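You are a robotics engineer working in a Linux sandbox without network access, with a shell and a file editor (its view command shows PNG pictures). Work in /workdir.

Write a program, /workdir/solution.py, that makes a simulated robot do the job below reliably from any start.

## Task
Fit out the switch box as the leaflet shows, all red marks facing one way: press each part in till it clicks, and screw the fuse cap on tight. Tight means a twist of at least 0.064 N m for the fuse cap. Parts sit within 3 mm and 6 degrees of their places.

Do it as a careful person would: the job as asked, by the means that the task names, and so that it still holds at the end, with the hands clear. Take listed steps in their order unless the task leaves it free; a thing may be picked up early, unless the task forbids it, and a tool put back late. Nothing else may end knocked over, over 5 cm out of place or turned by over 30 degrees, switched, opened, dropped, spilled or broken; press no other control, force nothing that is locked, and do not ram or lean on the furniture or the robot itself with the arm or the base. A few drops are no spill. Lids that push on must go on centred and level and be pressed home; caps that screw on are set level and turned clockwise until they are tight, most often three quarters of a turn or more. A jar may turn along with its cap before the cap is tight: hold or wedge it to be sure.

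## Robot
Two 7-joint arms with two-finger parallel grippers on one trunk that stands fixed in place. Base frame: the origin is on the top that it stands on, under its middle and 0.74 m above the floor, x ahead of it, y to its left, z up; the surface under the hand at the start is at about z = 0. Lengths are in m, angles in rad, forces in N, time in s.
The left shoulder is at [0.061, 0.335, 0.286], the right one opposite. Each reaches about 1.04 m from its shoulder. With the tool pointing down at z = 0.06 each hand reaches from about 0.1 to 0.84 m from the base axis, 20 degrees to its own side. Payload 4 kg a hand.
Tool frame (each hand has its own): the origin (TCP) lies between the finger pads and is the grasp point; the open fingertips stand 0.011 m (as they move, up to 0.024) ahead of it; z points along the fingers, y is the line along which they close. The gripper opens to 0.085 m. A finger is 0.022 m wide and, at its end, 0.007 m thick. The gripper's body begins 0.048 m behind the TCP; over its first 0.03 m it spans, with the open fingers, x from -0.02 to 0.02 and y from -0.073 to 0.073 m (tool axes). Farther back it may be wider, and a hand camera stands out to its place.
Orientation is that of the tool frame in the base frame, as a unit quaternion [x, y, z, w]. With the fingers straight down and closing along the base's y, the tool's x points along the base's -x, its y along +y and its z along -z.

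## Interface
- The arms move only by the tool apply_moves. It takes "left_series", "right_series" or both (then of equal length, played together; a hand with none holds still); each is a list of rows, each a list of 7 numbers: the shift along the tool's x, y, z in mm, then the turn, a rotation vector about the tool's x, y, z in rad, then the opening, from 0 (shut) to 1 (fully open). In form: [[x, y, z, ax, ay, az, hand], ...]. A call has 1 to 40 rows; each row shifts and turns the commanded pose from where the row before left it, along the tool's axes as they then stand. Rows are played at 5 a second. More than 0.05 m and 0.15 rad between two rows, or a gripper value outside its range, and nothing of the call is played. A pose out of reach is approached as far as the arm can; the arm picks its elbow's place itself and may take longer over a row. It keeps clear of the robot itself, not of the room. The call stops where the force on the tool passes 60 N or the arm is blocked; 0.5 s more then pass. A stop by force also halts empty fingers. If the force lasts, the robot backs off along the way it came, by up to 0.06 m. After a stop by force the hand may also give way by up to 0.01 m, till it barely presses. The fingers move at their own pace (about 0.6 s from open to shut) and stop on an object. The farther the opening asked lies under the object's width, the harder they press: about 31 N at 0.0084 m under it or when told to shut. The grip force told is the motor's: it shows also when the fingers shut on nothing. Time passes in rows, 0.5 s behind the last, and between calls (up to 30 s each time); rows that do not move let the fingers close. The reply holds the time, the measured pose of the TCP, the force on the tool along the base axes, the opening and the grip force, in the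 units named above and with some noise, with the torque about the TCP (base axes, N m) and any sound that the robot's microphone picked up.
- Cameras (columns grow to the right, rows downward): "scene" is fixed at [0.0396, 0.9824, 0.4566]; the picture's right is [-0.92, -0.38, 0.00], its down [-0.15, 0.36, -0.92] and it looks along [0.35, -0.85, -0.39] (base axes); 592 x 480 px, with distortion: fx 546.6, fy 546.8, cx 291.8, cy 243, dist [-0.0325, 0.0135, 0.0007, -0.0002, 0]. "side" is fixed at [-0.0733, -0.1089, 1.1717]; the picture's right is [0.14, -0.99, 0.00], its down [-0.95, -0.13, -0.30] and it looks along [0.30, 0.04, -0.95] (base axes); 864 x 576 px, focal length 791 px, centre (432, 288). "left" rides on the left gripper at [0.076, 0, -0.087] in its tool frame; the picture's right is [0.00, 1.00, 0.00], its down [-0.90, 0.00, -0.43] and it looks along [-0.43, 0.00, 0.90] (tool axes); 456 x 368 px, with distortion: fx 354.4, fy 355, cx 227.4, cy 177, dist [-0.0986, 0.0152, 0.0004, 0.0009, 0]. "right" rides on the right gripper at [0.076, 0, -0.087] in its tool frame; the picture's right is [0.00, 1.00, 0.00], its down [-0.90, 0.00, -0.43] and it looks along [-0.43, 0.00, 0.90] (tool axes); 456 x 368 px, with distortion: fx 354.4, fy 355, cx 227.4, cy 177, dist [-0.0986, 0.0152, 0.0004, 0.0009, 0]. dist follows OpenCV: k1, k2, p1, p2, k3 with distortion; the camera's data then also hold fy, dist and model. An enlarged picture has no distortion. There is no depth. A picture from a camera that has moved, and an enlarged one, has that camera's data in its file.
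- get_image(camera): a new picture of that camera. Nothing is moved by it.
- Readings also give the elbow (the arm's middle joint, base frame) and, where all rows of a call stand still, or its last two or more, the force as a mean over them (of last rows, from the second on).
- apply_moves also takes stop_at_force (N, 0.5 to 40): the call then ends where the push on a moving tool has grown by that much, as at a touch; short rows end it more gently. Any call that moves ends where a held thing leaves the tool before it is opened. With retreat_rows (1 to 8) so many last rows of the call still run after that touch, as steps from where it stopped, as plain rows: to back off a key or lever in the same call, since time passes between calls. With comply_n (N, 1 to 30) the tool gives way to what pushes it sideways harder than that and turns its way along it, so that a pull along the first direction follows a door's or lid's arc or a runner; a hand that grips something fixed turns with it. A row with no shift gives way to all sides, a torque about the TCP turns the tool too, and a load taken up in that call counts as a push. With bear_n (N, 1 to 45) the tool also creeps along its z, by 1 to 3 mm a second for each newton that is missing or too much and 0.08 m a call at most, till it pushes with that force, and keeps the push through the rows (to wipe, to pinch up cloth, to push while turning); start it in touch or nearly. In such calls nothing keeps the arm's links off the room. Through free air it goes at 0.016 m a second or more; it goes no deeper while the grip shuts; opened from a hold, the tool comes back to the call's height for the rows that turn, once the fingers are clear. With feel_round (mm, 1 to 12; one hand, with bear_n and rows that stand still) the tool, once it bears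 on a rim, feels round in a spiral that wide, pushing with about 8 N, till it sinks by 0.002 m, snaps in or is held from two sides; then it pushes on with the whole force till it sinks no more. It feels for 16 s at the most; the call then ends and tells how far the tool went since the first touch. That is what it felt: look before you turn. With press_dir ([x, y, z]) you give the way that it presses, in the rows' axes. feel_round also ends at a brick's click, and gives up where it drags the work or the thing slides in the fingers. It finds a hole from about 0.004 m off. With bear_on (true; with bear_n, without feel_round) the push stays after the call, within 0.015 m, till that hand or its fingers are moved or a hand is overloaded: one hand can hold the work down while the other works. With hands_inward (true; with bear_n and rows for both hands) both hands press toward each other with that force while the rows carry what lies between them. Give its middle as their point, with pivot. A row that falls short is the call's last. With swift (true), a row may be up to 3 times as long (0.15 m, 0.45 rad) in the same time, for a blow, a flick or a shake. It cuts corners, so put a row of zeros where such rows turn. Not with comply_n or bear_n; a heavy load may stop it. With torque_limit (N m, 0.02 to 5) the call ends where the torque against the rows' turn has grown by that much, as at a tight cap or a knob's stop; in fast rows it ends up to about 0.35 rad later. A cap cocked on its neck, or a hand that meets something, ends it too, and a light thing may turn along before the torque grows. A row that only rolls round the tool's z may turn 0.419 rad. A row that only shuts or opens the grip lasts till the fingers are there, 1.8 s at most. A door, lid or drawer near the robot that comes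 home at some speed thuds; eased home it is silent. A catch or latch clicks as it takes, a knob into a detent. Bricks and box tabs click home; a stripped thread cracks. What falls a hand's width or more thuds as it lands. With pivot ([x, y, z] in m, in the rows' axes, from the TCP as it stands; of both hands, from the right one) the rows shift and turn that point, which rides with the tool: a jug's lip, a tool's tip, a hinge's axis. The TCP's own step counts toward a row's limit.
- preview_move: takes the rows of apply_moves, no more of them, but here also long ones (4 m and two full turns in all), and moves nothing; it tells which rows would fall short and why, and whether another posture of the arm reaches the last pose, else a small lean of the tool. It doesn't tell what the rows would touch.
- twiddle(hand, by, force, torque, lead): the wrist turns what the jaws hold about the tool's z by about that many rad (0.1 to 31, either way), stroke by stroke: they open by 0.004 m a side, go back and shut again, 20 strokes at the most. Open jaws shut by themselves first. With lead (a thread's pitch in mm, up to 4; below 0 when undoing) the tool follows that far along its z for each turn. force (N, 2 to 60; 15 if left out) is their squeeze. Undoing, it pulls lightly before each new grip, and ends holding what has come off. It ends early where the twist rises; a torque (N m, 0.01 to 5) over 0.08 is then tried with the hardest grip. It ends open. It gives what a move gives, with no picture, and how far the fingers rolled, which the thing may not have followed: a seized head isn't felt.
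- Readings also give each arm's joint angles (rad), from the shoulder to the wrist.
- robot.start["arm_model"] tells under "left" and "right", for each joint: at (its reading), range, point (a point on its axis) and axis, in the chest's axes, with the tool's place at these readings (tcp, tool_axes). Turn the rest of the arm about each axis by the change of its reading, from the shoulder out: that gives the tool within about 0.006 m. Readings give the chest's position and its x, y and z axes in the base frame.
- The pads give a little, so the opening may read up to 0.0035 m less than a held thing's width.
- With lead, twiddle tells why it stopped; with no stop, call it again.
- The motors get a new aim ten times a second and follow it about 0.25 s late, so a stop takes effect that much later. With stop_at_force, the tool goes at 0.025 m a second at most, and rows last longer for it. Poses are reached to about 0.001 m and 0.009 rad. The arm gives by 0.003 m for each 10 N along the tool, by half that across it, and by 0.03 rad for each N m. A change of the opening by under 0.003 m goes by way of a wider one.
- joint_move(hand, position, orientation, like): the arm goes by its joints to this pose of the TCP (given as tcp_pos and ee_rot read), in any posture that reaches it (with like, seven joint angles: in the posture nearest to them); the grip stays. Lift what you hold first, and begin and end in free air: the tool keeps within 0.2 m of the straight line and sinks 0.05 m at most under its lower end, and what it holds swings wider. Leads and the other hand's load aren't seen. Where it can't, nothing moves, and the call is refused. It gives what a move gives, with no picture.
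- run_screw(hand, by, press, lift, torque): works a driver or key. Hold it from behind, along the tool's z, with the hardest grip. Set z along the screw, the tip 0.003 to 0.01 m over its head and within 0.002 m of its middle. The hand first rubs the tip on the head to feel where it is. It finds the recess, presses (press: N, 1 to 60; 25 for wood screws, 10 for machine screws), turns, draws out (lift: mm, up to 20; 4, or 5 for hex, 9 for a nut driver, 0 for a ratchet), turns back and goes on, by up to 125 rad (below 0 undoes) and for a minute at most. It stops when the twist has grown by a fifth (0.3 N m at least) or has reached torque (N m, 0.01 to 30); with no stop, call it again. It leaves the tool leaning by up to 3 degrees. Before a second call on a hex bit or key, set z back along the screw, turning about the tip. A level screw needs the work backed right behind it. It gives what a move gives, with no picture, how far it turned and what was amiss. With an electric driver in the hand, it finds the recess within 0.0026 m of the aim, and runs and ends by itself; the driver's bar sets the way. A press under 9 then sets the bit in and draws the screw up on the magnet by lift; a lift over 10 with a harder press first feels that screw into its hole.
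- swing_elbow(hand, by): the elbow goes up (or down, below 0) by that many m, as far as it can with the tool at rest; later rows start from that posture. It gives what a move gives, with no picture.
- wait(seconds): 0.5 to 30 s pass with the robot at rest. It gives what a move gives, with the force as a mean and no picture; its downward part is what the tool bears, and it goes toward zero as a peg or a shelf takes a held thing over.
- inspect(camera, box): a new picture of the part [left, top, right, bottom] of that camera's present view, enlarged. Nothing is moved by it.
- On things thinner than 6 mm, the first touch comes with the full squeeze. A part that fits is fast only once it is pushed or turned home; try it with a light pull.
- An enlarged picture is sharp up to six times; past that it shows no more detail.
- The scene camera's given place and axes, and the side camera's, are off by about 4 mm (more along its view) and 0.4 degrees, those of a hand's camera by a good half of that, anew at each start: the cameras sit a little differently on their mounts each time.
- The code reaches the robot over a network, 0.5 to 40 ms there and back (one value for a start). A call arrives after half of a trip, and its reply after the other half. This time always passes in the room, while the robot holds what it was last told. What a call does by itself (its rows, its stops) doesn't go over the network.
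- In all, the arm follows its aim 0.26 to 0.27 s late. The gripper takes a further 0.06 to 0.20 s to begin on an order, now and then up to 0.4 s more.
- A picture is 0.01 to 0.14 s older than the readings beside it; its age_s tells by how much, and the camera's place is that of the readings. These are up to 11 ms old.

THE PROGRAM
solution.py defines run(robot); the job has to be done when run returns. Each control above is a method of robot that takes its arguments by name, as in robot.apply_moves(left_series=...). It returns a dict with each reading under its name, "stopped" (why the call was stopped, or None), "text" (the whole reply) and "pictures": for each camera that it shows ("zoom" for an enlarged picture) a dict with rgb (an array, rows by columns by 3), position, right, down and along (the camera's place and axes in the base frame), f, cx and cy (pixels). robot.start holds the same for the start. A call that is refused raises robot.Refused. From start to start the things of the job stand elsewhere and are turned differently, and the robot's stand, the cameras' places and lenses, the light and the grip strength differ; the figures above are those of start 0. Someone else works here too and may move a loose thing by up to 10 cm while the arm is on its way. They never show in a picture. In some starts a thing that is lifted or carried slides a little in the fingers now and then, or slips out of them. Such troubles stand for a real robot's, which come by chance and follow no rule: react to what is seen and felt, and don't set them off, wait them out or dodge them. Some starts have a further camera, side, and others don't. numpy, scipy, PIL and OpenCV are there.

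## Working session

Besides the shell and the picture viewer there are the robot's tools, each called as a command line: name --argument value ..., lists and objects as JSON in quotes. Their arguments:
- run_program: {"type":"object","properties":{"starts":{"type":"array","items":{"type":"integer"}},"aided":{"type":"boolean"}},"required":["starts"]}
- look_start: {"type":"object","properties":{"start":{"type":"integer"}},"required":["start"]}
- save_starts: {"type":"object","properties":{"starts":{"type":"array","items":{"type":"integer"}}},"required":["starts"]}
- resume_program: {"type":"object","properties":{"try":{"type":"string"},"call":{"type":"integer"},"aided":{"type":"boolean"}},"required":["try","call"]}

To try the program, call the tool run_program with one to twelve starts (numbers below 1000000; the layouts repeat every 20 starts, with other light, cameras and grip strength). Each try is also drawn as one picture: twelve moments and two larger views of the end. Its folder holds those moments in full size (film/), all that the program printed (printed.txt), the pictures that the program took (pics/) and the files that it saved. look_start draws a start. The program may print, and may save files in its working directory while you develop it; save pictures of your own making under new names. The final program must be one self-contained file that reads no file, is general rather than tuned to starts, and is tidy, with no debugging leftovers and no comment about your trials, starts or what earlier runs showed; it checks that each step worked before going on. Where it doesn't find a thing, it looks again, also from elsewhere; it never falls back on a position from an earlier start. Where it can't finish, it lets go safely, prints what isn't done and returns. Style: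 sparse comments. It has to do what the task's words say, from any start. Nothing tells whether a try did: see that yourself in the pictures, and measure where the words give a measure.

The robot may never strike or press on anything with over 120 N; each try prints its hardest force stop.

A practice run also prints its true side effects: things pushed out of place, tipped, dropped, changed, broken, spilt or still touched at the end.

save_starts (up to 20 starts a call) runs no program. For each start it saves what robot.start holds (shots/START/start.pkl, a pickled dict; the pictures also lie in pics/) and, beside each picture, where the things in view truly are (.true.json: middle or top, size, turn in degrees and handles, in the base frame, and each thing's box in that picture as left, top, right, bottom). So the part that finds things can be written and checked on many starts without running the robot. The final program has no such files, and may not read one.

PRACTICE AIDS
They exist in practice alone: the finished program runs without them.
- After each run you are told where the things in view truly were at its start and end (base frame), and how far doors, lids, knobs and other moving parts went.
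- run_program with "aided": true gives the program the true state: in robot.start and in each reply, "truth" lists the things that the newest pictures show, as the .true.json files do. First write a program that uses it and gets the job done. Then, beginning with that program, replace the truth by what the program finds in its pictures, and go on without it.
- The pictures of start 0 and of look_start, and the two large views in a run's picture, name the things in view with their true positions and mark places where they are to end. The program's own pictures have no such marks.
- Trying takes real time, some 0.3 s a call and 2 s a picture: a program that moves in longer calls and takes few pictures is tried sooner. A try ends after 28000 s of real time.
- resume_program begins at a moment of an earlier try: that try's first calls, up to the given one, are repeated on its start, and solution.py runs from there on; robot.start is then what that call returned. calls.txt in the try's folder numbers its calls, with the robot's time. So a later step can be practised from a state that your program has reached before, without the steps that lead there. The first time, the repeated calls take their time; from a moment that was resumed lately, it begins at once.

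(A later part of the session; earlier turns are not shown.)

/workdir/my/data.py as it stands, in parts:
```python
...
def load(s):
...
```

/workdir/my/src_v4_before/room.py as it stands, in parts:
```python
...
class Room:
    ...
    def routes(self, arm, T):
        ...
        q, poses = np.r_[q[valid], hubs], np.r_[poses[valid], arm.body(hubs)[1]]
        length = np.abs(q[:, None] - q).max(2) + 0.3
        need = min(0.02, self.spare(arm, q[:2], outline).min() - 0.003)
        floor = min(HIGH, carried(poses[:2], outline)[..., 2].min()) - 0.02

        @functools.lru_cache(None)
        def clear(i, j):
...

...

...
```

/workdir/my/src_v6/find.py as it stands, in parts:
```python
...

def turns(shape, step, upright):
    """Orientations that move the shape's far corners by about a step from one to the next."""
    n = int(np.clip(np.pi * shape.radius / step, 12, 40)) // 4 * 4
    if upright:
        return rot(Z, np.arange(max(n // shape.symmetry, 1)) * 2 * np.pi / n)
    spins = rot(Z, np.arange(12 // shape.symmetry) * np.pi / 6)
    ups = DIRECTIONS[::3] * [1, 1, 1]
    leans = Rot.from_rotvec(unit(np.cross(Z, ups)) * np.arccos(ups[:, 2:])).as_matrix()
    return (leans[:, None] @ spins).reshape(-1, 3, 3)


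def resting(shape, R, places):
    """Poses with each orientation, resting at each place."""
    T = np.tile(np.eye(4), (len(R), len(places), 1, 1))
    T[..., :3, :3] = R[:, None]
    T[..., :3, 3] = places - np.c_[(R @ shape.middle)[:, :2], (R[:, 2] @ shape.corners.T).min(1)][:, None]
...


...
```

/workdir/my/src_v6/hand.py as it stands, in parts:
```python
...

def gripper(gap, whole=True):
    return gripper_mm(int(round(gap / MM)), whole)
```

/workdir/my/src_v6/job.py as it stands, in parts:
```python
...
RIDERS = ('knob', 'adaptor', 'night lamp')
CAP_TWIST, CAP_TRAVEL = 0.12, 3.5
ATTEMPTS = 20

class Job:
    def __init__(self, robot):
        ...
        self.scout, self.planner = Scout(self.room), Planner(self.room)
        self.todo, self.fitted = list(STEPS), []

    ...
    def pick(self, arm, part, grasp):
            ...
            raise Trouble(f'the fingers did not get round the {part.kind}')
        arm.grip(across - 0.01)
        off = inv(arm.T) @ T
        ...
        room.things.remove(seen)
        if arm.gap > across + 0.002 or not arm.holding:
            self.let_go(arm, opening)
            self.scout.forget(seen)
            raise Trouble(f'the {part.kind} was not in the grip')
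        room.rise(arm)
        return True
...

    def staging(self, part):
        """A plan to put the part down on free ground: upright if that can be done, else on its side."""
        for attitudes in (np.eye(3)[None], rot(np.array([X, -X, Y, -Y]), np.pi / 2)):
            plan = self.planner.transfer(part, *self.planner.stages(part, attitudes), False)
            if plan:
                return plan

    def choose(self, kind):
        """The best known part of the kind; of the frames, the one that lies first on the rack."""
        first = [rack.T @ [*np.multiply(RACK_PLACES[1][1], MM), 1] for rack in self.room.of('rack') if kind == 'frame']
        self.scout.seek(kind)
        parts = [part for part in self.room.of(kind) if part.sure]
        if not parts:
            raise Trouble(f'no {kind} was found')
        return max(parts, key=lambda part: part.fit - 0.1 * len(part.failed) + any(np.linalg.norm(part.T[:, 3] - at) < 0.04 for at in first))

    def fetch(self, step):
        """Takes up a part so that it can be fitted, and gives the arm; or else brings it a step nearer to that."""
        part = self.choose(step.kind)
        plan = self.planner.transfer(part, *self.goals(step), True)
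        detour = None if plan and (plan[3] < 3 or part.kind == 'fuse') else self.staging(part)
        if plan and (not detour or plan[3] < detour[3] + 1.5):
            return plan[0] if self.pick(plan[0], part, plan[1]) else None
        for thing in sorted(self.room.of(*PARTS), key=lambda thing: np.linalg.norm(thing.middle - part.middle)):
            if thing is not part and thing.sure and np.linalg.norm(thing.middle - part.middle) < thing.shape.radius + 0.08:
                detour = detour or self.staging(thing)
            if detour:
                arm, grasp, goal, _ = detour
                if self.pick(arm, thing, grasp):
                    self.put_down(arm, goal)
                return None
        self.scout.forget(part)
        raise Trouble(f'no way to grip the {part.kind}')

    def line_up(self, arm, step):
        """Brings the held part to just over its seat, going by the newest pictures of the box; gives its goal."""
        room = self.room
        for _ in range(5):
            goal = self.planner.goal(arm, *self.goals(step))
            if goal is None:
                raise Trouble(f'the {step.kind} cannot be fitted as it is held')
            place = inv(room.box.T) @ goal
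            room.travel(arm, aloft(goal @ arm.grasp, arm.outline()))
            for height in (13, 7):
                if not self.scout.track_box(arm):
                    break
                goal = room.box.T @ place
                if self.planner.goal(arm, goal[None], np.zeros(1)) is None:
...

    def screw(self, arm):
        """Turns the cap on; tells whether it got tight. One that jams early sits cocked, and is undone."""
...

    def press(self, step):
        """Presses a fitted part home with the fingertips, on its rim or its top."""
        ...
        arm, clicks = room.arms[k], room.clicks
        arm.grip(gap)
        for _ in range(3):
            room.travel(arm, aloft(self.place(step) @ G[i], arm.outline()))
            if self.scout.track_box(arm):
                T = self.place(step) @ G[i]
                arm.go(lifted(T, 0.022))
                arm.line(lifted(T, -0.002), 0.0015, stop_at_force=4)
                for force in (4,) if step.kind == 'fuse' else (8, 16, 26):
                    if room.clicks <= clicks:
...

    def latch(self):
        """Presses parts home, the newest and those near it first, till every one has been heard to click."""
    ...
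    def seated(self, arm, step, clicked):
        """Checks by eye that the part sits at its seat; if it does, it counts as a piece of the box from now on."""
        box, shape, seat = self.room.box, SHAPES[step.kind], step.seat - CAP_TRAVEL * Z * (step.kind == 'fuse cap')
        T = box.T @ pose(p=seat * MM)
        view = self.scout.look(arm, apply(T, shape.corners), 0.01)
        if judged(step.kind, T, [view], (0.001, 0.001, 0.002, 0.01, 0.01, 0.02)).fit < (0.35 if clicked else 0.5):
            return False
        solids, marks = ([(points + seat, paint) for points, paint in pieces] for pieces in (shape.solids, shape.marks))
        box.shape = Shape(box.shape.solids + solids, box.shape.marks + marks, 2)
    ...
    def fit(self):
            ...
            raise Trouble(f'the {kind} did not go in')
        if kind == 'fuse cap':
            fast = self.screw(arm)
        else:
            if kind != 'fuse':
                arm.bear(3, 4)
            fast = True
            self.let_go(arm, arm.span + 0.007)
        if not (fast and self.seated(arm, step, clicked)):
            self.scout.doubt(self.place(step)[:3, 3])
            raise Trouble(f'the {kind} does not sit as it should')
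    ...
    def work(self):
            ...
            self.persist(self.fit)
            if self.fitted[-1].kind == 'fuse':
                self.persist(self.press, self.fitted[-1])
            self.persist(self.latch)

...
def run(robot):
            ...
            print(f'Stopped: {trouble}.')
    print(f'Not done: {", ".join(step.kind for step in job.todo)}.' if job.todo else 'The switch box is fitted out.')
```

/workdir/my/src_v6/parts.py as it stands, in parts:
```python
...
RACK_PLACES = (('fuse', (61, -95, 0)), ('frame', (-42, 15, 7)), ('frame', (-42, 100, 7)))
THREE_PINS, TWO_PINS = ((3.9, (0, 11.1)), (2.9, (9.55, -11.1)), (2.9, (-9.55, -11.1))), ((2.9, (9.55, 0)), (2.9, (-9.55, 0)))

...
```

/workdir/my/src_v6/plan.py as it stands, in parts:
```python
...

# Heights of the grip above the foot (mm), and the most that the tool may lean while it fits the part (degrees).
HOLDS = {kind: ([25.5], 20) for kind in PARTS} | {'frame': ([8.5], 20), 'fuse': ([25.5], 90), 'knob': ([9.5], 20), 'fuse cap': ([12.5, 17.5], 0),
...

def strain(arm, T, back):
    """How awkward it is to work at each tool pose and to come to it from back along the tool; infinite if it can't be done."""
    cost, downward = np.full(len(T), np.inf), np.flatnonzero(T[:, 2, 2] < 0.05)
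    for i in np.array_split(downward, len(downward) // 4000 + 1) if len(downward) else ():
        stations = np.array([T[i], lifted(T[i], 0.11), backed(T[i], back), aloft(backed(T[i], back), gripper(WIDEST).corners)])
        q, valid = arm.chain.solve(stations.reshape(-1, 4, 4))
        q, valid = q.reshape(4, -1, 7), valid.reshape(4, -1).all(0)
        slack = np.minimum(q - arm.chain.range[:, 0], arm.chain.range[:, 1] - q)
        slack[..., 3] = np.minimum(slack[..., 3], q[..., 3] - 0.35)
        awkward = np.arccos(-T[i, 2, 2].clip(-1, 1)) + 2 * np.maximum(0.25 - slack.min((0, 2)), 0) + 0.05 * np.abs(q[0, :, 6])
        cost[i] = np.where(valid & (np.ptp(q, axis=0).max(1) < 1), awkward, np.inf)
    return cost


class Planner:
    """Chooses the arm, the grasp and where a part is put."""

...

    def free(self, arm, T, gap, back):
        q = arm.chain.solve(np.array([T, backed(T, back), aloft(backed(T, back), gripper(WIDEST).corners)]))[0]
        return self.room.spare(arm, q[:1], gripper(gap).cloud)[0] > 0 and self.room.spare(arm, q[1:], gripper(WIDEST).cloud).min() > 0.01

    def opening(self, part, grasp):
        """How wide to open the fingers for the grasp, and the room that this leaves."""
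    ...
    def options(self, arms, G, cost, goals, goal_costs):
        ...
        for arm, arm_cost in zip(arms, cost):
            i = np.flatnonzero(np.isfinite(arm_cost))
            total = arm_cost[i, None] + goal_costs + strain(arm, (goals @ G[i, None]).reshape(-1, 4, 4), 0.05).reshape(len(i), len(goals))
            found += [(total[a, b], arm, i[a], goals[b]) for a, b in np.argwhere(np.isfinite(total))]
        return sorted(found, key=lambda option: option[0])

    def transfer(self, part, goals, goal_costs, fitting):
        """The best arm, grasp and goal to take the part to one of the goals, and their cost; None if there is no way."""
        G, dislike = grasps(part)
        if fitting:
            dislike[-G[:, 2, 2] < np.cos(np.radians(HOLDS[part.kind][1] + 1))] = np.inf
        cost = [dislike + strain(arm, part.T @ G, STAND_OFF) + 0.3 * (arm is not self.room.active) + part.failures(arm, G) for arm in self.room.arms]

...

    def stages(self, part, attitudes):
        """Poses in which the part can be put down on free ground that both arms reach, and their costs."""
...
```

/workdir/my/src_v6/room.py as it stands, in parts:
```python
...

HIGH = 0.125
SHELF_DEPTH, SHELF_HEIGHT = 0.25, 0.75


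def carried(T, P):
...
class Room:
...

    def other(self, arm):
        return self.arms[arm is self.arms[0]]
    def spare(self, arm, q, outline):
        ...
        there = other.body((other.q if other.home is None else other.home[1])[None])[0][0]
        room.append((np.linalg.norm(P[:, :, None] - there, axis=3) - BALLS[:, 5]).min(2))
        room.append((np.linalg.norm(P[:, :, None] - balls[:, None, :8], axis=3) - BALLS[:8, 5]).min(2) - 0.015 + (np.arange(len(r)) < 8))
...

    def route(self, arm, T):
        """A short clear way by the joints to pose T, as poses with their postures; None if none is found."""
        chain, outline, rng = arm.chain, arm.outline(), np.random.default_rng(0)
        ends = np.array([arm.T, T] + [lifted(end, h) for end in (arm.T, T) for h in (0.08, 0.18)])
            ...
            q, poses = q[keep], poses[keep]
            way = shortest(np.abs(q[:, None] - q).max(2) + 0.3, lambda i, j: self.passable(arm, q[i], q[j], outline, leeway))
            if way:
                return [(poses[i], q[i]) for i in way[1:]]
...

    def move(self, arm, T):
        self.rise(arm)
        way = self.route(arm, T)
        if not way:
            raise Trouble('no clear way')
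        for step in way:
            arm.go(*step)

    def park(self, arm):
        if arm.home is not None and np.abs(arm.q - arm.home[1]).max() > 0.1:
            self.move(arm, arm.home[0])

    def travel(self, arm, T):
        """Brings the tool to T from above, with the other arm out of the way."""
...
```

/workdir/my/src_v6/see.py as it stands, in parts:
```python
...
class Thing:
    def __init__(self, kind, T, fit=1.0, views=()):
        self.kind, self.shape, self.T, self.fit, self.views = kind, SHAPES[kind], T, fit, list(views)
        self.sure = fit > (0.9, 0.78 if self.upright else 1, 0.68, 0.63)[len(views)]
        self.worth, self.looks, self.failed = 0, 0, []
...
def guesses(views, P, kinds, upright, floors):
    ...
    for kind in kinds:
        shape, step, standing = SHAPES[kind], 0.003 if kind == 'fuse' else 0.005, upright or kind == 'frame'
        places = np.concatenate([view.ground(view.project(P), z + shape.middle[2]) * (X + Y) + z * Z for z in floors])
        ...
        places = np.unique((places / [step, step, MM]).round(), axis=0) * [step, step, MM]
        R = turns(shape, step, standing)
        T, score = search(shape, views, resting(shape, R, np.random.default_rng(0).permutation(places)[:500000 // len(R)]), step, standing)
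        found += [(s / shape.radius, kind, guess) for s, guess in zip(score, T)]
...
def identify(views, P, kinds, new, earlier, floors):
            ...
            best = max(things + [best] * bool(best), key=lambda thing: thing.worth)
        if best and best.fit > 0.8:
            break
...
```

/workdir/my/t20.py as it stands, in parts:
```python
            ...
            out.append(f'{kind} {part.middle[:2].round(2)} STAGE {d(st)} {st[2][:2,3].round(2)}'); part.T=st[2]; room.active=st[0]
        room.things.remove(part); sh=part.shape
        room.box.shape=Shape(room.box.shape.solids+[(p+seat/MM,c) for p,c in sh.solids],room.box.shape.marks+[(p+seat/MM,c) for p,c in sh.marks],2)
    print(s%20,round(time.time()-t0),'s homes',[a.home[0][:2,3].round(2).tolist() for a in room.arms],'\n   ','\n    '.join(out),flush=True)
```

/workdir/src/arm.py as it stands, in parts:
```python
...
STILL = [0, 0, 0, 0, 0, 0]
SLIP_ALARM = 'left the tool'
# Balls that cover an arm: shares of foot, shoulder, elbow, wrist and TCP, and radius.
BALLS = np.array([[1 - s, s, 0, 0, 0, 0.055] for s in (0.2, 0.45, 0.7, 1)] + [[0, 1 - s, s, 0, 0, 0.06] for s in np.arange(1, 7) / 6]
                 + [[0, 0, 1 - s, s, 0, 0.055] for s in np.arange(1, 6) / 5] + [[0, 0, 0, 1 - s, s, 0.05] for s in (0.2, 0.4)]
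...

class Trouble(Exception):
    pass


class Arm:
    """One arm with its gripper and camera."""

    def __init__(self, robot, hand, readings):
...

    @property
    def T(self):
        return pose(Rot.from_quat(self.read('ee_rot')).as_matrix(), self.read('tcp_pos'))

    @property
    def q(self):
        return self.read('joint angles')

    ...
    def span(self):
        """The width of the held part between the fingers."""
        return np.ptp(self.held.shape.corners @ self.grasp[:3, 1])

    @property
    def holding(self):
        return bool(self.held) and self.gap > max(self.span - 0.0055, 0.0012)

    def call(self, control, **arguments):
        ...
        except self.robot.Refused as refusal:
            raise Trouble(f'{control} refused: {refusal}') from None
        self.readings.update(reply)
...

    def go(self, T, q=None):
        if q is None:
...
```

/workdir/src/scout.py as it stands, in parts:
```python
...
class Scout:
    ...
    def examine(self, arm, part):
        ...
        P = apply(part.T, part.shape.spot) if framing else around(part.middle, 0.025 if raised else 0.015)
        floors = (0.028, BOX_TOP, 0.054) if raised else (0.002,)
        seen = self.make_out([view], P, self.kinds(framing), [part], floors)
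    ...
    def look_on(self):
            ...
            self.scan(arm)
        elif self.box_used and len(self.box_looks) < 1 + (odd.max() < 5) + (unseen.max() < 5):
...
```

```bash
cd /workdir/my && python3 - <<'E'
from ed import *
# --- grasps
between('src/plan.py', "# Heights of the grip", "def strain(", '''# Heights of the grip above the foot (mm) for fitting a part, the most that the tool may lean then (degrees), and other heights.
HOLDS = {kind: ([25.5], 20, [14, 5]) for kind in PARTS} | {
    'frame': ([8.5], 20, []), 'fuse': ([25.5], 90, [16, 6]), 'knob': ([9.5], 20, [4.5]), 'fuse cap': ([12.5, 17.5], 0, [5]),
    'adaptor': ([32.5, 39], 60, [22]), 'night lamp': ([26.5, 31], 60, [21])}
LEANS = np.radians([0, -8, 8, -16, 16, *range(30, 181, 15), *range(-165, -20, 15)])
# How far the fingertips reach past the point gripped, how far aside on the pads it lies (mm), and how little that is liked.
BITES, CORNER_BITES = [(4.5, 0, 0), (2.5, 0, 0.4), (8, 0, 0.3)], [(1.5, -9.5, 1), (1.5, 9.5, 1)]
ROUND = ('fuse', 'knob', 'fuse cap')
STAND_OFF = 0.1


def grasps(part, fitting):
    """Tool poses in the part's frame that grip it, to fit it or only to move it, and how little each is to be liked."""
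    (heights, most_lean, others), found = HOLDS[part.kind], []
    between_ribs = np.arctan2(part.T[2, 1], part.T[2, 0]) if part.T[2, 2] < 0.99 else np.pi / 12
    turns_about = between_ribs + np.arange(12) * np.pi / 6 if part.kind in ROUND else np.arange(4) * np.pi / 2
    for A, lean in itertools.product(rot(Z, turns_about), LEANS):
        along, across = np.ptp(part.shape.corners @ A[:, :2], axis=0)
        R = A @ rot(Y, lean) @ DOWN
        if part.T[2, :3] @ R[:, 2] > 0.05 or fitting and abs(lean) > np.radians(most_lean + 1):
            continue
        pinches = [(0, across)] * int(across < 0.07)
        pinches += [(side * (across - BAR) / 2, BAR) for side in (-1, 1) if part.kind == 'frame' and not fitting]
        for (off, gap), height, (depth, shift, dislike), aside in itertools.product(
                pinches, heights + others * (not fitting), BITES + CORNER_BITES * (part.kind == 'fuse'), [0] if part.kind in ROUND else range(-2, 3)):
            p = A @ [aside * along / 10, off, height * MM] + R @ [shift * MM, 0, depth * MM - tip(gap)]
            found.append((pose(R, p), dislike + 0.3 * abs(aside) + abs(lean) + 0.06 * abs(height - heights[0]) + 25 * abs(off)))
    return np.reshape([G for G, _ in found], (-1, 4, 4)), np.array([dislike for _, dislike in found])


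''')
between('src/plan.py', "def strain(", "class Planner", '''def strain(arm, T, back):
    """How awkward it is to work at about each tool pose and to come to it from back along the tool; infinite if it can't be done."""
    _, first, like = np.unique((T[:, :3] * [30, 30, 30, 40]).round().reshape(-1, 12), axis=0, return_index=True, return_inverse=True)
    T = T[first]
    cost, downward = np.full(len(T), np.inf), np.flatnonzero(T[:, 2, 2] < 0.05)
    for i in np.array_split(downward, len(downward) // 4000 + 1) if len(downward) else ():
        q, valid = arm.chain.solve(stations(T[i], back).reshape(-1, 4, 4))
        q, valid = q.reshape(4, -1, 7), valid.reshape(4, -1).all(0)
        slack = np.minimum(q - arm.chain.range[:, 0], arm.chain.range[:, 1] - q)
        slack[..., 3] = np.minimum(slack[..., 3], q[..., 3] - 0.35)
        awkward = np.arccos(-T[i, 2, 2].clip(-1, 1)) + 2 * np.maximum(0.25 - slack.min((0, 2)), 0) + 0.05 * np.abs(q[0, :, 6])
        cost[i] = np.where(valid & (np.ptp(q, axis=0).max(1) < 1), awkward, np.inf)
    return cost[like.ravel()]


''')
sub('src/plan.py', "def strain(", '''def stations(T, back):
    """The poses that the tool passes when it works at T."""
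    return np.array([T, lifted(T, 0.11), backed(T, back), aloft(backed(T, back), gripper(WIDEST).corners)])


def strain(''')
between('src/plan.py', "    def free(", "    def opening(", '''    def free(self, arm, T, gap, back):
        q, valid = arm.chain.solve(stations(T, back))
        return valid.all() and self.room.spare(arm, q[:1], gripper(gap).cloud)[0] > 0 and self.room.spare(arm, q[2:], gripper(WIDEST).cloud).min() > 0.01

''')
sub('src/plan.py', '''        G, dislike = grasps(part)
        if fitting:
            dislike[-G[:, 2, 2] < np.cos(np.radians(HOLDS[part.kind][1] + 1))] = np.inf
''', '''        G, dislike = grasps(part, fitting)
''')
sub('src/plan.py', '''            i = np.flatnonzero(np.isfinite(arm_cost))
            total = arm_cost[i, None] + goal_costs + strain(arm, (goals @ G[i, None]).reshape(-1, 4, 4), 0.05).reshape(len(i), len(goals))
            found += [(total[a, b], arm, i[a], goals[b]) for a, b in np.argwhere(np.isfinite(total))]
''', '''            i, k = np.nonzero(np.isfinite(arm_cost[:, None]) & ((goals[:, 2] @ G @ gripper(0.03).corners_h).min(2) > -0.005))
            total = arm_cost[i] + goal_costs[k] + strain(arm, goals[k] @ G[i], 0.05)
            found += [(total[n], arm, i[n], goals[k[n]]) for n in np.flatnonzero(np.isfinite(total))]
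''')
sub('src/plan.py', "((goals[:, 2] @ G @ gripper(0.03).corners_h).min(2) > -0.005))", "(lowest(goals @ G[:, None]) > -0.012))")
sub('src/plan.py', "def stations(", '''def lowest(T):
    """The height of the open gripper's lowest point at each tool pose."""
    return (T[..., 2, :3] @ gripper(WIDEST).corners.T).min(-1) + T[..., 2, 3]


def stations(''')
sub('src/plan.py', "> -0.012))", "> 0))")
sub('src/hand.py', "def gripper(gap, whole=True):\n    return gripper_mm(int(round(gap / MM)), whole)\n", '''def gripper(gap, whole=True):
    return gripper_mm(int(round(gap / MM)), whole)


def width(part, grasp):
    """The width of the part where the fingers close on it."""
    x, y, _ = apply(inv(grasp), np.r_[part.shape.corners, part.shape.cloud]).T
    return np.ptp(y[(np.abs(x) < 0.012) & (np.abs(y) < 0.035)])
''')
sub('src/parts.py', "THREE_PINS, TWO_PINS =", "BAR = 5.7 * MM\nTHREE_PINS, TWO_PINS =")
sub('src/arm.py', '''        """The width of the held part between the fingers."""
        return np.ptp(self.held.shape.corners @ self.grasp[:3, 1])
''', '''        return width(self.held, self.grasp)
''')
sub('src/arm.py', "max(self.span - 0.0055, 0.0012)", "max(self.span - 0.009, 0.0012)")
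sub('src/job.py', "arm.grip(across - 0.01)", "arm.grip(across - 0.015)")

# --- refusals
sub('src/arm.py', "class Trouble(Exception):\n    pass\n", "class Trouble(Exception):\n    pass\n\n\nclass Refusal(Trouble):\n    pass\n")
sub('src/arm.py', "raise Trouble(f'{control} refused", "raise Refusal(f'{control} refused")
sub('src/room.py', "- BALLS[:, 5]).min(2))", "- BALLS[:, 5]).min(2) - 0.011)")
sub('src/room.py', '''    def route(self, arm, T):
        """A short clear way by the joints to pose T, as poses with their postures; None if none is found."""
''', '''    def route(self, arm, T, refused=()):
        """A short clear way by the joints to pose T, as poses with their postures, with no leg like a refused one."""
''')
sub('src/room.py', '''            way = shortest(np.abs(q[:, None] - q).max(2) + 0.3, lambda i, j: self.passable(arm, q[i], q[j], outline, leeway))
''', '''            length = np.abs(q[:, None] - q).max(2) + 0.3
            for a, b in refused:
                length[np.ix_(np.abs(q - a).max(1) < 0.25, np.abs(q - b).max(1) < 0.25)] = np.inf
            way = shortest(np.maximum(length, length.T), lambda i, j: self.passable(arm, q[i], q[j], outline, leeway))
''')
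between('src/room.py', "    def move(self, arm, T):", "    def park(", '''    def move(self, arm, T):
        self.rise(arm)
        refused = []
        while len(refused) < 10 and (way := self.route(arm, T, refused)):
            try:
                for stop, q in way:
                    arm.go(stop, q)
                return
            except Refusal:
                refused.append((arm.q, q))
        raise Trouble('no clear way')

''')

# --- tilted frames, raised parts
between('src/find.py', "def turns(", "def resting(", '''def turns(shape, step, upright):
    """Orientations that move the shape's far corners by about a step from one to the next."""
    n = int(np.clip(np.pi * shape.radius / step, 12, 40)) // 4 * 4
    spins = rot(Z, np.arange(max(n // shape.symmetry, 1)) * 2 * np.pi / n)
    if upright:
        return spins
    if shape is SHAPES['frame']:
        leans = rot(Y, np.arange(-3, 4) * 0.14)[:, None] @ rot(X, np.arange(-4, 5) * 0.29)
        return (spins[:, None, None] @ leans).reshape(-1, 3, 3)
    ups = DIRECTIONS[::3]
    leans = Rot.from_rotvec(unit(np.cross(Z, ups)) * np.arccos(ups[:, 2:])).as_matrix()
    return (leans[:, None] @ rot(Z, np.arange(12 // shape.symmetry) * np.pi / 6)).reshape(-1, 3, 3)


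''')
sub('src/see.py', "shape, step, standing = SHAPES[kind], 0.003 if kind == 'fuse' else 0.005, upright or kind == 'frame'", "shape, step = SHAPES[kind], 0.003 if kind == 'fuse' else 0.008 if kind == 'frame' and not upright else 0.005")
sub('src/see.py', "R = turns(shape, step, standing)", "R = turns(shape, step, upright)")
sub('src/see.py', "[:500000 // len(R)]), step, standing)", "[:500000 // len(R)]), step, upright)")
sub('src/see.py', "0.78 if self.upright else 1,", "0.78 if self.standing else 1,")
sub('src/see.py', '''    @property
    def solid(self):''', '''    @property
    def standing(self):
        """Whether it is upright and near the ground, as most parts are."""
        return self.upright and self.T[2, 3] < 0.02

    @property
    def solid(self):''')
sub('src/see.py', "if best and best.fit > 0.8:", "if best and best.standing and best.fit > 0.8:")
sub('src/scout.py', "floors = (0.028, BOX_TOP, 0.054) if raised else (0.002,)", "floors = (0.03, BOX_TOP + 0.002, 0.056) if raised else (0.002,)")
sub('src/scout.py', "len(self.box_looks) < 1 + (odd.max() < 5) + (unseen.max() < 5):", "len(self.box_looks) < sum((self.odd[cells(room.box.middle)] > 0.08, odd.max() < 5, unseen.max() < 5)):")
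E
```

```text
(no output)
```

```bash
cd /workdir/my && python3 - <<'E'
from ed import *
sub('src/job.py', "CAP_TWIST, CAP_TRAVEL = 0.12, 3.5\n", "CAP_TWIST, CAP_GRASP = 0.12, pose(DOWN, (0.005 + tip(0.022)) * Z)\n")
sub('src/job.py', "self.todo, self.fitted = list(STEPS), []", "self.todo, self.fitted, self.turned, self.tight = list(STEPS), [], 0, False")
sub('src/job.py', '''        if arm.gap > across + 0.002 or not arm.holding:
            self.let_go(arm, opening)
            self.scout.forget(seen)
            raise Trouble(f'the {part.kind} was not in the grip')
''', '''        if arm.gap > across + 0.002 or not arm.holding or arm.line(lifted(arm.aim, 0.012), 0.004, stop_at_force=6):
            self.let_go(arm, opening)
            self.scout.forget(seen)
            raise Trouble(f'the {part.kind} did not come up in the grip')
''')
between('src/job.py', "    def staging(self, part):", "    def line_up(", '''    def staging(self, part):
        """A plan to put the part down on free ground: upright if that can be done, else on its side, else upside down."""
        for attitudes in (np.eye(3)[None], rot(np.array([X, -X, Y, -Y]), np.pi / 2), rot(X[None], np.pi)):
            plan = self.planner.transfer(part, *self.planner.stages(part, attitudes), False)
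            if plan:
                return plan

    def choose(self, kind):
        """The best known part of the kind: first any that lies on the box; of the frames, the one that lies first on the rack."""
        first = [rack.T @ [*np.multiply(RACK_PLACES[1][1], MM), 1] for rack in self.room.of('rack') if kind == 'frame']
        self.scout.seek(kind)
        parts = [part for part in self.room.of(kind) if part.sure]
        if not parts:
            raise Trouble(f'no {kind} was found')
        return max(parts, key=lambda part: part.fit - 0.1 * len(part.failed) + 3 * self.room.on_box(part)
                   + any(np.linalg.norm(part.T[:, 3] - at) < 0.04 for at in first))

    def shift(self, part, plan):
        arm, grasp, goal, _ = plan
        if self.pick(arm, part, grasp):
            self.put_down(arm, goal)

    def fetch(self, step):
        """Takes up a part so that it can be fitted, and gives the arm; or else moves it, or what is in the way, to a better place."""
        part = self.choose(step.kind)
        others = [thing for thing in self.room.of(*PARTS) if thing.sure and thing is not part]
        for thing in filter(self.room.on_box, others):
            if detour := self.staging(thing):
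                return self.shift(thing, detour)
        plan = self.planner.transfer(part, *self.goals(step), True)
        detour = None if plan and (plan[3] < 3 or part.kind == 'fuse') else self.staging(part)
        if plan and (not detour or plan[3] < detour[3] + 1.5):
            return plan[0] if self.pick(plan[0], part, plan[1]) else None
        if detour:
            return self.shift(part, detour)
        for thing in sorted(others, key=lambda thing: thing.distance(part.corners).min()):
            if thing.distance(part.corners).min() < 0.07 and (detour := self.staging(thing)):
                return self.shift(thing, detour)
        self.scout.forget(part)
        raise Trouble(f'no way to grip the {part.kind}')

''')
sub('src/job.py', '''            room.travel(arm, aloft(goal @ arm.grasp, arm.outline()))
            for height in (13, 7):
''', '''            room.travel(arm, aloft(goal @ arm.grasp, arm.outline()))
            if step.kind == 'knob':
                arm.grasp = inv(striped(arm.held.T, self.scout.look(arm, arm.held.corners, 0.005, arm.held))) @ arm.T
            for height in (13, 7):
''')
between('src/job.py', "    def screw(self, arm):", "    def press(self, step):", '''    def reach(self, arm, step, grasp, height):
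        """Brings the empty hand to a height over a grasp of a fitted part, going by a new picture of the box; gives the grasp's pose."""
        self.room.travel(arm, aloft(self.place(step) @ grasp, arm.outline()))
        if not self.scout.track_box(arm):
            raise Trouble('the box has been moved')
        arm.go(lifted(self.place(step) @ grasp, height))
        return self.place(step) @ grasp

    def tighten(self, step):
        """Screws the cap on, stroke by stroke, till the twist rises. One that jams early sits cocked, and is undone."""
        arm, grasp, stroke = self.planner.stroke(self.place(step), CAP_GRASP)
        arm.grip(0.034)
        T, stopped = self.reach(arm, step, grasp, 0.025), None
        if arm.line(T, 0.004, stop_at_force=4):
            raise Trouble('the fingers did not get round the fuse cap')
        for _ in range(int(6 * np.pi / stroke)):
            arm.line(T)
            arm.go(T)
            stopped = arm.twiddle(stroke, 15, torque=CAP_TWIST)
            self.turned += abs(arm.readings['fingers rolled'])
            if stopped:
                break
        self.tight = 'torque' in (stopped or '') and self.turned > np.pi
        if self.turned <= np.pi:
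            arm.twiddle(-self.turned - 0.5, 30)
            self.turned = 0
        self.let_go(arm, 0.036)
        if not self.tight:
            raise Trouble('the fuse cap is not tight yet')

''')
between('src/job.py', "        arm.grip(gap)\n        for _ in range(3):", "    def latch(self):", '''        arm.grip(gap)
        arm.line(lifted(self.reach(arm, step, G[i], 0.022), -0.002), 0.0015, stop_at_force=4)
        for force in (4,) if step.kind == 'fuse' else (8, 16, 26):
            if room.clicks <= clicks:
                arm.bear(force)
        room.rise(arm)

''')
sub('src/job.py', "box, shape, seat = self.room.box, SHAPES[step.kind], step.seat - CAP_TRAVEL * Z * (step.kind == 'fuse cap')\n        T = box.T @ pose(p=seat * MM)\n",
    "box, shape, T = self.room.box, SHAPES[step.kind], self.place(step)\n")
sub('src/job.py', "[(points + seat, paint) for", "[(points + step.seat, paint) for")
sub('src/job.py', '''        if kind == 'fuse cap':
            fast = self.screw(arm)
        else:
            if kind != 'fuse':
                arm.bear(3, 4)
            fast = True
            self.let_go(arm, arm.span + 0.007)
        if not (fast and self.seated(arm, step, clicked)):
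''', '''        if kind != 'fuse':
            arm.bear(3, 4)
        self.let_go(arm, arm.span + 0.007)
        if not self.seated(arm, step, clicked):
''')
sub('src/job.py', '''            if self.fitted[-1].kind == 'fuse':
                self.persist(self.press, self.fitted[-1])
''', '''            if self.fitted[-1].kind in SILENT:
                self.persist(self.press if self.fitted[-1].kind == 'fuse' else self.tighten, self.fitted[-1])
''')
sub('src/job.py', '''    print(f'Not done: {", ".join(step.kind for step in job.todo)}.' if job.todo else 'The switch box is fitted out.')
''', '''    left = [step.kind for step in job.todo] + ['tightening the fuse cap'] * (not job.tight)
    print(f'Not done: {", ".join(left)}.' if left else 'The switch box is fitted out.')
''')
sub('src/arm.py', '''    def go(self, T, q=None):''', '''    def twiddle(self, by, force, **options):
        stopped = self.call('twiddle', hand=self.hand, by=by, force=force, lead=THREAD * np.sign(by), **options)
        self.aim, self.opening = self.T, self.gap
        return stopped

    def go(self, T, q=None):''')
sub('src/arm.py', "SLIP_ALARM = 'left the tool'\n", "SLIP_ALARM = 'left the tool'\nTHREAD = 2\n")
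sub('src/room.py', "    def other(self, arm):", '''    def on_box(self, part):
        P = apply(inv(self.box.T) @ part.T, part.shape.cloud)
        return ((np.abs(P[:, :2]) < (0.095, 0.075)).all(1) & (P[:, 2] > 0.02)).any()

    def other(self, arm):''')
sub('src/plan.py', "    def stages(self, part, attitudes):", '''    def stroke(self, T, grasp):
        """The arm that best turns a part at T about its axis, the grasp to begin each stroke with, and the stroke's angle."""
        G, found = grasp @ [pose(R) for R in rot(Z, np.arange(84) * 0.1)], []
        for arm in self.room.arms:
            q, valid = arm.chain.solve(T @ G)
            valid &= np.r_[True, np.abs(np.diff(q[:, 6])) < 1] & (self.room.spare(arm, q, gripper(0.036).cloud) > 0.008)
            cost = strain(arm, T @ G, 0.05) + 0.2 * (arm is not self.room.active)
            for i, n in itertools.product(range(63), range(5, 21)):
                if valid[i:i + n + 1].all():
                    found.append((cost[i] + 0.2 * np.abs(q[i:i + n + 1, 6]).max() - 0.1 * n, arm, G[i], 0.1 * n))
        return min(found, key=lambda option: option[0])[1:]

    def stages(self, part, attitudes):''')
E
cd /workdir && my/mk.sh dev && python3 -m pyflakes solution.py 2>&1 | head; cd my; export OMP_NUM_THREADS=1 OPENBLAS_NUM_THREADS=1; cat data.py | head -30; time python3 t20.py 38 20
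```

```text
python3.13: No module named pyflakes
from dev import *
SETS=[20,21,22,23,25,27,31,33,35,37,38,39]
def load(s):
    d=pickle.load(open(f'/workdir/runs/019_start{s}/survey.pkl','rb'))
    F=sorted(glob.glob(f'/workdir/runs/019_start{s}/pics/*_zoom.png')); assert len(F)==10*len(d['log'])
    for i,l in enumerate(d['log']):
        for j,p in enumerate(l['pics']): p['rgb']=cv2.imread(F[10*i+j])[:,:,::-1].copy()
    return d
def K(p): return np.array([[p['f'],0,p['cx']-0.5],[0,p['f'],p['cy']-0.5],[0,0,1]])
def R(p): return np.c_[p['right'],p['down'],p['along']]
KIND={'cartridge fuse':'fuse','switch box':'box','pilot lamp module':'pilot lamp','narrow switch module':'narrow switch','three-pin socket module':'three-pin socket','fan regulator module':'fan regulator','fuse holder module':'fuse holder','two-pin socket module':'two-pin socket','wide switch module':'wide switch','trim frame':'frame','regulator knob':'knob','fuse cap':'fuse cap','three-pin adaptor':'adaptor','plug-in night lamp':'night lamp'}
def things(s):
    out=[]
    for t in truth(s%20):
        if t['name'] in KIND:
            T=ptruth(t)
            if t['name']=='switch box': T=T@pose(p=[0,-0.008,0])
            out.append((KIND[t['name']],T,t))
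    return out
def hires(l,k=3):
    p=l['pics'][0]; h,w=p['rgb'].shape[:2]
    q=dict(p,f=p['f']*k,cx=p['cx']*k,cy=p['cy']*k); im=cv2.resize(p['rgb'],None,fx=k,fy=k,interpolation=cv2.INTER_CUBIC)
    for t in l['pics'][1:]:
        H=K(q)@R(q).T@R(t)@np.linalg.inv(K(t))
        m=cv2.warpPerspective(np.ones(t['rgb'].shape[:2],np.uint8),H,im.shape[1::-1],flags=cv2.INTER_NEAREST)
        m=cv2.erode(m,np.ones((5,5),np.uint8))>0
        im[m]=cv2.warpPerspective(t['rgb'],H,im.shape[1::-1],flags=cv2.INTER_CUBIC)[m]
    q['rgb']=im; return q
def views(s,d=None,hand=None):
    d=d or load(s); M=pickle.load(open('/workdir/my/mounts.pkl','rb'))[s]
18 22 s homes [[0.32, 0.33], [0.05, -0.59]] 
    narrow switch [0.21 0.28] STAGE l c3.2 lean45 tilt39 [ 0.42 -0.18]
    narrow switch: l c0.1 lean0 tilt0
    two-pin socket [0.13 0.01] STAGE l c0.3 lean0 tilt0 [ 0.42 -0.18]
    two-pin socket: l c0.1 lean0 tilt0
    wide switch: l c2.0 lean16 tilt16
    fuse: r c2.5 lean30 tilt30
    fuse cap [ 0.2  -0.63] STAGE r c0.2 lean0 tilt0 [ 0.4 -0.2]
    fuse cap [ 0.4 -0.2] STAGE r c0.2 lean0 tilt0 [ 0.4 -0.2]
    fuse cap [ 0.4 -0.2] STAGE r c0.2 lean0 tilt0 [ 0.4 -0.2]
    fuse cap [ 0.4 -0.2] STAGE r c0.2 lean0 tilt0 [ 0.4 -0.2]
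    adaptor: r c1.1 lean16 tilt5
0 2 s homes [[0.27, 0.48], [0.24, -0.52]] 
    night lamp: l c2.3 lean45 tilt2
real	0m25.654s
user	0m25.364s
sys	0m0.171s
```

```bash
cd /workdir/my && export OMP_NUM_THREADS=1 OPENBLAS_NUM_THREADS=1 && cat > t51.py <<'E'
import sys,glob,pickle
sys.path.insert(0,'/workdir/src')
from job import *
np.set_printoptions(precision=0,suppress=True,linewidth=200)
class R: pass
start,calls=pickle.load(open('/workdir/runs/028_start78/rec.pkl','rb')); r0=R(); r0.start=start; room=Room(r0); L,Rr=room.arms
for n,(name,k,r) in enumerate(calls[:568],1):
    if isinstance(r,dict): room.readings.update(r)
    if n>=562: 
        outline=gripper(L.gap).cloud; balls,T=L.body(L.q[None]); P=np.concatenate([balls[:,5:-2],carried(T,outline)],1)[0]; rr=np.r_[BALLS[5:-2,5],np.zeros(len(outline))]
        there=Rr.body(Rr.q[None])[0][0]; D=np.linalg.norm(P[:,None]-there,axis=2)-BALLS[:,5]-rr[:,None]; i,j=np.unravel_index(D.argmin(),D.shape)
        print(n,name,L.q*100,'xdir',np.degrees(np.arctan2(*L.T[1::-1,0])).round(),'min %.0f'%(D.min()*1000),i,P[i]*1000,j,there[j]*1000, 'balls %.0f'%(D[:12].min()*1000))
print(Rr.q*100, Rr.chain.shoulder*1000, Rr.read('elbow')*1000)
p=L.T[:3,3]*[1,1,0]+0.0875*Z
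for a in range(0,360,20):
    T=pose(rot(Z,np.radians(a))@DOWN,p); q,v=L.chain.solve(T[None]); balls,T=L.body(q); P=np.concatenate([balls[:,5:-2],carried(T,outline)],1)[0]
    D=np.linalg.norm(P[:,None]-there,axis=2)-BALLS[:,5]-rr[:,None]
    print((a+180)%360,v,q[0]*100,'balls %.0f cloud %.0f'%(D[:12].min()*1000,D[12:].min()*1000))
for s in range(20):
    t=[x for x in __import__('truth').truth(s) if x['name']=='switch box'][0]; c=np.array(t['centre'][:2]); h=c+rot(Z,np.radians(t['yaw']))[:2,:2]@[-0.0625,-0.05]
    st=pickle.load(open(f'/workdir/shots/{s}/start.pkl','rb')); sh=[np.array(st['arm_model'][k]['point'][0][:2])+st['chest position'][:2] for k in ('left','right')]
    print(s,c*1000,t['yaw'],[round(np.linalg.norm(h-x)*1000) for x in sh], round(np.linalg.norm(h)*1000))
E
python3 t51.py
```

```text
562 joint_move [138.  98.   0.  93.   0. 123. -96.] xdir -24.0 min 12 9 [ 180. -305.  417.] 5 [  54. -315.  425.] balls 12
563 apply_moves [138.  99.   0.  93.   0. 122. -96.] xdir -24.0 min 13 9 [ 180. -306.  411.] 5 [  54. -315.  425.] balls 13
564 apply_moves [138. 100.   0.  95.   0. 119. -96.] xdir -24.0 min 13 9 [ 179. -305.  399.] 5 [  54. -315.  425.] balls 13
565 apply_moves [134. 100. -13.  94.  12. 120. -44.] xdir -58.0 min 10 38 [ 116. -325.  178.] 2 [  55. -330.  200.] balls 13
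566 apply_moves [133. 101. -13.  94.  11. 120. -43.] xdir -58.0 min 10 37 [ 116. -325.  150.] 1 [  55. -330.  129.] balls 16
567 joint_move [133. 101. -13.  94.  11. 120. -43.] xdir -58.0 min 10 37 [ 116. -325.  150.] 1 [  55. -330.  129.] balls 16
568 apply_moves [152.  96.  36.  89. -31. 133. -22.] xdir -58.0 min 5 37 [ 115. -324.  201.] 2 [  55. -330.  200.] balls 12
[-150.  -11.    9.  191.    1.  135.   -2.] [  60. -330.  286.] [  49. -284.  707.]
180 [ True] [138. 100.  -0.  95.   0. 119. 176.] balls 14 cloud -26
200 [ True] [138. 100.  -0.  95.   0. 119. 141.] balls 14 cloud -27
220 [ True] [138. 100.  -0.  95.   0. 119. 106.] balls 14 cloud -11
240 [ True] [138. 100.  -0.  95.   0. 119.  71.] balls 14 cloud 2
260 [ True] [138. 100.  -0.  95.   0. 119.  36.] balls 14 cloud 8
280 [ True] [138. 100.  -0.  95.   0. 119.   1.] balls 14 cloud 11
300 [ True] [138. 100.  -0.  95.   0. 119. -34.] balls 14 cloud 8
320 [ True] [138. 100.  -0.  95.   0. 119. -69.] balls 14 cloud 18
340 [ True] [ 138.  100.   -0.   95.    0.  119. -104.] balls 14 cloud 17
0 [ True] [ 138.  100.   -0.   95.    0.  119. -138.] balls 14 cloud 13
20 [ True] [ 138.  100.   -0.   95.    0.  119. -173.] balls 14 cloud 14
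40 [ True] [ 138.  100.   -0.   95.    0.  119. -208.] balls 14 cloud 15
60 [ True] [ 138.  100.   -0.   95.    0.  119. -243.] balls 14 cloud 20
80 [ True] [ 138.  100.   -0.   95.    0.  119. -278.] balls 14 cloud 8
100 [False] [ 138.  100.   -0.   95.    0.  119. -313.] balls 14 cloud 12
120 [ True] [138. 100.  -0.  95.   0. 119. 280.] balls 14 cloud 8
140 [ True] [138. 100.  -0.  95.   0. 119. 246.] balls 14 cloud 6
160 [ True] [138. 100.  -0.  95.   0. 119. 211.] balls 13 cloud -11
0 [361. -30.] -92.0 [389, 444] 315
1 [410.  77.] -88.0 [354, 555] 383
2 [303.  16.] -177.0 [400, 501] 369
3 [406.  41.] -91.0 [373, 526] 372
4 [269.  28.] 76.0 [446, 374] 306
5 [416.  59.] -86.0 [369, 540] 380
6 [298. -67.] -42.0 [423, 311] 227
7 [368. 128.] 14.0 [371, 472] 326
8 [326. -77.] -87.0 [407, 378] 273
9 [266.  61.] -84.0 [260, 472] 241
10 [246.   1.] -179.0 [372, 455] 312
11 [403. -78.] -92.0 [453, 433] 355
12 [411.  59.] -95.0 [368, 549] 388
13 [326.  37.] 25.0 [431, 375] 293
14 [399.  47.] -91.0 [364, 527] 367
15 [348. -56.] 4.0 [496, 317] 309
16 [366.  37.] 150.0 [477, 540] 448
17 [410.  23.] -86.0 [386, 507] 365
18 [ 237. -251.] 5.0 [647, 122] 355
19 [407.  25.] -95.0 [385, 519] 374
```

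```bash
cd /workdir/my && export OMP_NUM_THREADS=1 OPENBLAS_NUM_THREADS=1 && python3 - <<'E'
from ed import *
sub('src/room.py', "        room.append((np.linalg.norm(P[:, :, None] - there, axis=3) - BALLS[:, 5]).min(2) - 0.011)\n",
"""        apart = (np.linalg.norm(P[:, :, None] - there, axis=3) - BALLS[:, 5]).min(2)
        room.append(apart - ARMS_APART * (apart - r < ARMS_APART))
""")
sub('src/room.py', "HIGH = 0.125\n", "HIGH = 0.125\n# The robot refuses to bring its arms closer together than this.\nARMS_APART = 0.011\n")
sub('src/plan.py', "'fuse cap': ([12.5, 17.5], 0, [5])", "'fuse cap': ([12.5, 17.5], 20, [5])")
between('src/plan.py', "            valid &= np.r_[True,", "        return min(found, key=lambda option: option[0])[1:]", '''            spare = self.room.spare(arm, q, gripper(0.036).cloud) * (valid & np.r_[True, np.abs(np.diff(q[:, 6])) < 1])
            cost = strain(arm, T @ G, 0.05) + 0.2 * (arm is not self.room.active)
            for i, n in itertools.product(range(63), range(5, 21)):
                least, roll = spare[i:i + n + 1].min(), np.abs(q[i:i + n + 1, 6]).max()
                if least > 0.005:
                    found.append((cost[i] + 0.2 * roll + 150 * max(0.02 - least, 0) - 0.1 * n, arm, G[i], 0.1 * n))
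''')
sub('my/t20.py', "        room.things.remove(part); sh=part.shape\n", """        if kind=='fuse cap':
            a,G,st=job.planner.stroke(job.place(step),CAP_GRASP); T=job.place(step)@G; out.append(f'stroke {a.hand} {st:.1f} xdir {np.degrees(np.arctan2(T[1,0],T[0,0])):.0f} q6 {a.chain.solve(T[None])[0][0,6]:.2f}')
        room.things.remove(part); sh=part.shape
""")
E
time python3 t20.py
```

```text
0 3 s homes [[0.27, 0.48], [0.24, -0.52]] 
    stroke right 2.0 xdir 110 q6 0.96
    night lamp: l c2.3 lean45 tilt2
1 3 s homes [[0.2, 0.55], [0.31, -0.41]] 
    narrow switch: l c2.2 lean16 tilt16
    stroke right 2.0 xdir 114 q6 0.99
    night lamp: r c0.7 lean0 tilt38
2 4 s homes [[0.24, 0.52], [0.26, -0.5]] 
    narrow switch [0.04 0.24] STAGE r c2.0 lean16 tilt16 [0.14 0.06]
    narrow switch: r c0.1 lean0 tilt0
    stroke right 2.0 xdir 111 q6 1.02
3 2 s homes [[0.24, 0.52], [0.29, -0.45]] 
    stroke right 2.0 xdir 111 q6 0.97
    adaptor: r c0.4 lean0 tilt9
    night lamp: l c0.6 lean0 tilt12
5 13 s homes [[0.22, 0.53], [0.3, -0.43]] 
    stroke right 2.0 xdir 110 q6 0.95
    side
    adaptor [ 0.17 -0.38] STAGE r c3.7 lean120 tilt30 [0.26 0.08]
    adaptor [0.24 0.06] STAGE l c3.1 lean45 tilt45 [0.24 0.06]
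    adaptor: l c0.1 lean0 tilt0
    night lamp [ 0.26 -0.08] STAGE r c4.1 lean60 tilt30 [ 0.18 -0.02]
    night lamp: r c0.1 lean0 tilt0
7 6 s homes [[0.13, 0.58], [0.32, -0.36]] 
    narrow switch [0.11 0.51] STAGE l c1.8 lean16 tilt16 [0.22 0.06]
    narrow switch: l c0.1 lean0 tilt0
    side
    knob: NOWAY [ 0.159 -0.229  0.008]
    stroke right 2.0 xdir 114 q6 1.00
11 4 s homes [[0.3, 0.43], [0.2, -0.55]] 
    narrow switch [0.13 0.42] STAGE l c2.8 lean45 tilt45 [0.4  0.18]
    narrow switch: l c0.1 lean0 tilt0
    stroke right 2.0 xdir 104 q6 1.00
13 2 s homes [[0.22, 0.53], [0.29, -0.45]] 
    narrow switch [0.14 0.43] STAGE l c1.9 lean30 tilt30 [ 0.16 -0.04]
    narrow switch: l c0.2 lean0 tilt0
    stroke right 2.0 xdir 108 q6 0.97
    adaptor: r c1.0 lean8 tilt18
15 4 s homes [[0.29, 0.45], [0.26, -0.5]] 
    side
    narrow switch [0.56 0.24] STAGE l c3.9 lean90 tilt6 [ 0.18 -0.06]
    narrow switch [ 0.18 -0.08] STAGE l c3.7 lean60 tilt30 [0.38 0.08]
    narrow switch: l c0.1 lean0 tilt0
    two-pin socket [0.18 0.41] STAGE l c2.0 lean30 tilt30 [0.36 0.24]
    two-pin socket: l c0.1 lean0 tilt0
    stroke right 2.0 xdir 98 q6 0.95
17 2 s homes [[0.24, 0.52], [0.29, -0.45]] 
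    stroke right 2.0 xdir 110 q6 0.98
    night lamp: r c3.5 lean45 tilt45
18 8 s homes [[0.32, 0.33], [0.05, -0.59]] 
    narrow switch [0.21 0.28] STAGE l c3.2 lean45 tilt39 [ 0.42 -0.18]
    narrow switch: l c0.1 lean0 tilt0
    two-pin socket [0.13 0.01] STAGE l c0.3 lean0 tilt0 [ 0.42 -0.18]
    two-pin socket: l c0.1 lean0 tilt0
    fuse: r c2.5 lean30 tilt30
    fuse cap [ 0.2  -0.63] STAGE r c0.2 lean0 tilt0 [ 0.4 -0.2]
    fuse cap: l c0.3 lean0 tilt0
    stroke left 1.9 xdir 65 q6 -2.51
    adaptor: r c1.4 lean16 tilt5
19 4 s homes [[0.24, 0.52], [0.29, -0.45]] 
    narrow switch: l c2.0 lean16 tilt16
    fuse cap: r c2.4 lean8 tilt8
    stroke right 2.0 xdir 113 q6 1.02
real	0m56.853s
user	0m55.449s
sys	0m0.759s
```

```bash
cd /workdir/my && export OMP_NUM_THREADS=1 OPENBLAS_NUM_THREADS=1 && grep -A14 "== knob" ../runs/022_start47/log.txt | cut -c1-200 | head -30; cat > t52.py <<'E'
from t20 import *
np.set_printoptions(precision=1,suppress=True,linewidth=200)
job=mkjob(27); room=job.room; P=job.planner; part=room.of('knob')[0]
for t in room.things:
    if t.distance(part.corners).min()<0.08: print(t.kind,t.middle*1000,t.distance(part.corners).min()*1000, np.degrees(np.arctan2(t.T[1,0],t.T[0,0])))
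room.things=[t for t in room.things if t.kind not in PARTS or t.kind in('knob','fuse cap','adaptor','night lamp')]
G,dis=grasps(part,False)
for arm in room.arms:
    c=strain(arm,part.T@G,STAND_OFF); rows=[]
    for i in np.flatnonzero(np.isfinite(c)):
        gap,r=P.opening(part,G[i]); T=part.T@G[i]; q,v=arm.chain.solve(stations(T,STAND_OFF))
        rows.append((r*1000,room.spare(arm,q[:1],gripper(gap).cloud)[0]*1000,room.spare(arm,q[2:],gripper(WIDEST).cloud).min()*1000,np.degrees(np.arccos(-T[2,2])),np.degrees(np.arctan2(T[1,0],T[0,0])),T[2,3]*1000,dis[i]))
    rows=np.array(rows); print(arm.hand,len(rows)); print(rows[np.argsort(-rows[:,:3].min(1))[:8]])
E
python3 t52.py
```

```text
 391  637.4 == knob
 391  637.4 plan direct left cost 0.1 lean 0 goal [409.  173.1  53.8]
 395  642.7 see knob mid [ 158.1 -229.6    8.3] yaw 3.3 tilt 0.0 fit 0.92 v1 SURE
 395  642.7 examined knob -> [-0.8 -0.3  0. ] [-0.   0.   0.4]
 399  647.8    apply l {'stop_at_force': 5} [ 157.6 -229.5   28.2] F [-0.6, 0.5, -0.3] gap 0.0499 
 401  650.5 pick True gap 30.1
 403  653.8 held [ 0. -0. -0.] [ 0.  0. -0.] fit 0.59 0.59 0.56 stay [-0.  -0.1  0.3] [-0.   0.1  0. ] true [0.1 0.5 0.1] t0
 404  653.8 box [-1.  -0.4 -0.1] [0.  0.  0.1] sup 0.71 3424
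 406  655.6 held [-0.  0.  0.] [0. 0. 0.] fit 0.57 0.57 0.55 stay [-0.  -0.  -0.6] [-0.   0.2 -0. ] true [ 0.9 -0.3  0.5] t0
 407  655.6 box [ 0.4 -0.3 -0. ] [ 0.   0.  -0.1] sup 0.75 2292
 408  656.9 over [-0.2 -0.4 14.4] [0.1 0.1 0.1]
 409  659.7    apply l {'stop_at_force': 5} [407.8 172.3  82.7] F [-1.2, -0.5, 1.3] gap 0.0301 heard: snap
 409  659.7 in True [-0.6  0.2  0.6] [-0.   0.1  0.1]
 411  661.8 eased [-2.2 -1.4  2.9]
 415  665.1 seated True [-0.  -0.1  0.4] [-0.   0.  -0.1] fit 0.93
arm base [  60.1 -330.1  170. ] 76.17232730126739 0.0
tray [ 334.  -174.3    7.9] 0.3916437964535391 90.27938733723398
rack [ 343.2 -152.7   13.4] 43.909570516904544 -89.20734907054559
night lamp [ 158.  -132.    30.5] 60.52428847540728 23.000000000000004
knob [ 159.  -229.     8.2] -6.460782187023284e-06 3.0000000000000004
fuse [ 241.7 -238.4   19.6] 65.1974838978377 -89.20734907054559
left 598
[[ -0.3  29.6  23.1   0.  -12.   23.8   0.3]
 [ -0.3  27.1  23.1   0.  168.   23.8   0.3]
 [ -0.3  29.3  23.1   0.  -12.   25.3   0.3]
 [ -0.3  27.   23.1   0.  168.   25.3   0.3]
 [ -0.3  29.2  23.1   0.  -12.   25.8   0.7]
 [ -0.3  26.9  23.1   0.  168.   25.8   0.7]
 [ -0.3  28.7  23.1   0.  -12.   28.8   0. ]
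 [ -0.3  26.8  23.1   0.  168.   28.8   0. ]]
right 192
[[ -2.   31.2  65.   30.  -12.   26.2   0.5]
 [ -2.   31.8  65.6  30.  -12.   27.9   0.9]
 [ -2.7  30.1  63.9  30.  -12.   23.2   0.8]
 [ -2.8  49.2  92.4  45.  -12.   23.1   0.8]
 [ -2.8  50.2  93.6  45.  -12.   24.5   1.2]
 [ -2.9  51.   79.7  30.   18.   27.9   0.9]
 [ -2.9  50.3  79.   30.   18.   26.2   0.5]
 [ -2.9  49.1  77.9  30.   18.   23.2   0.8]]
```

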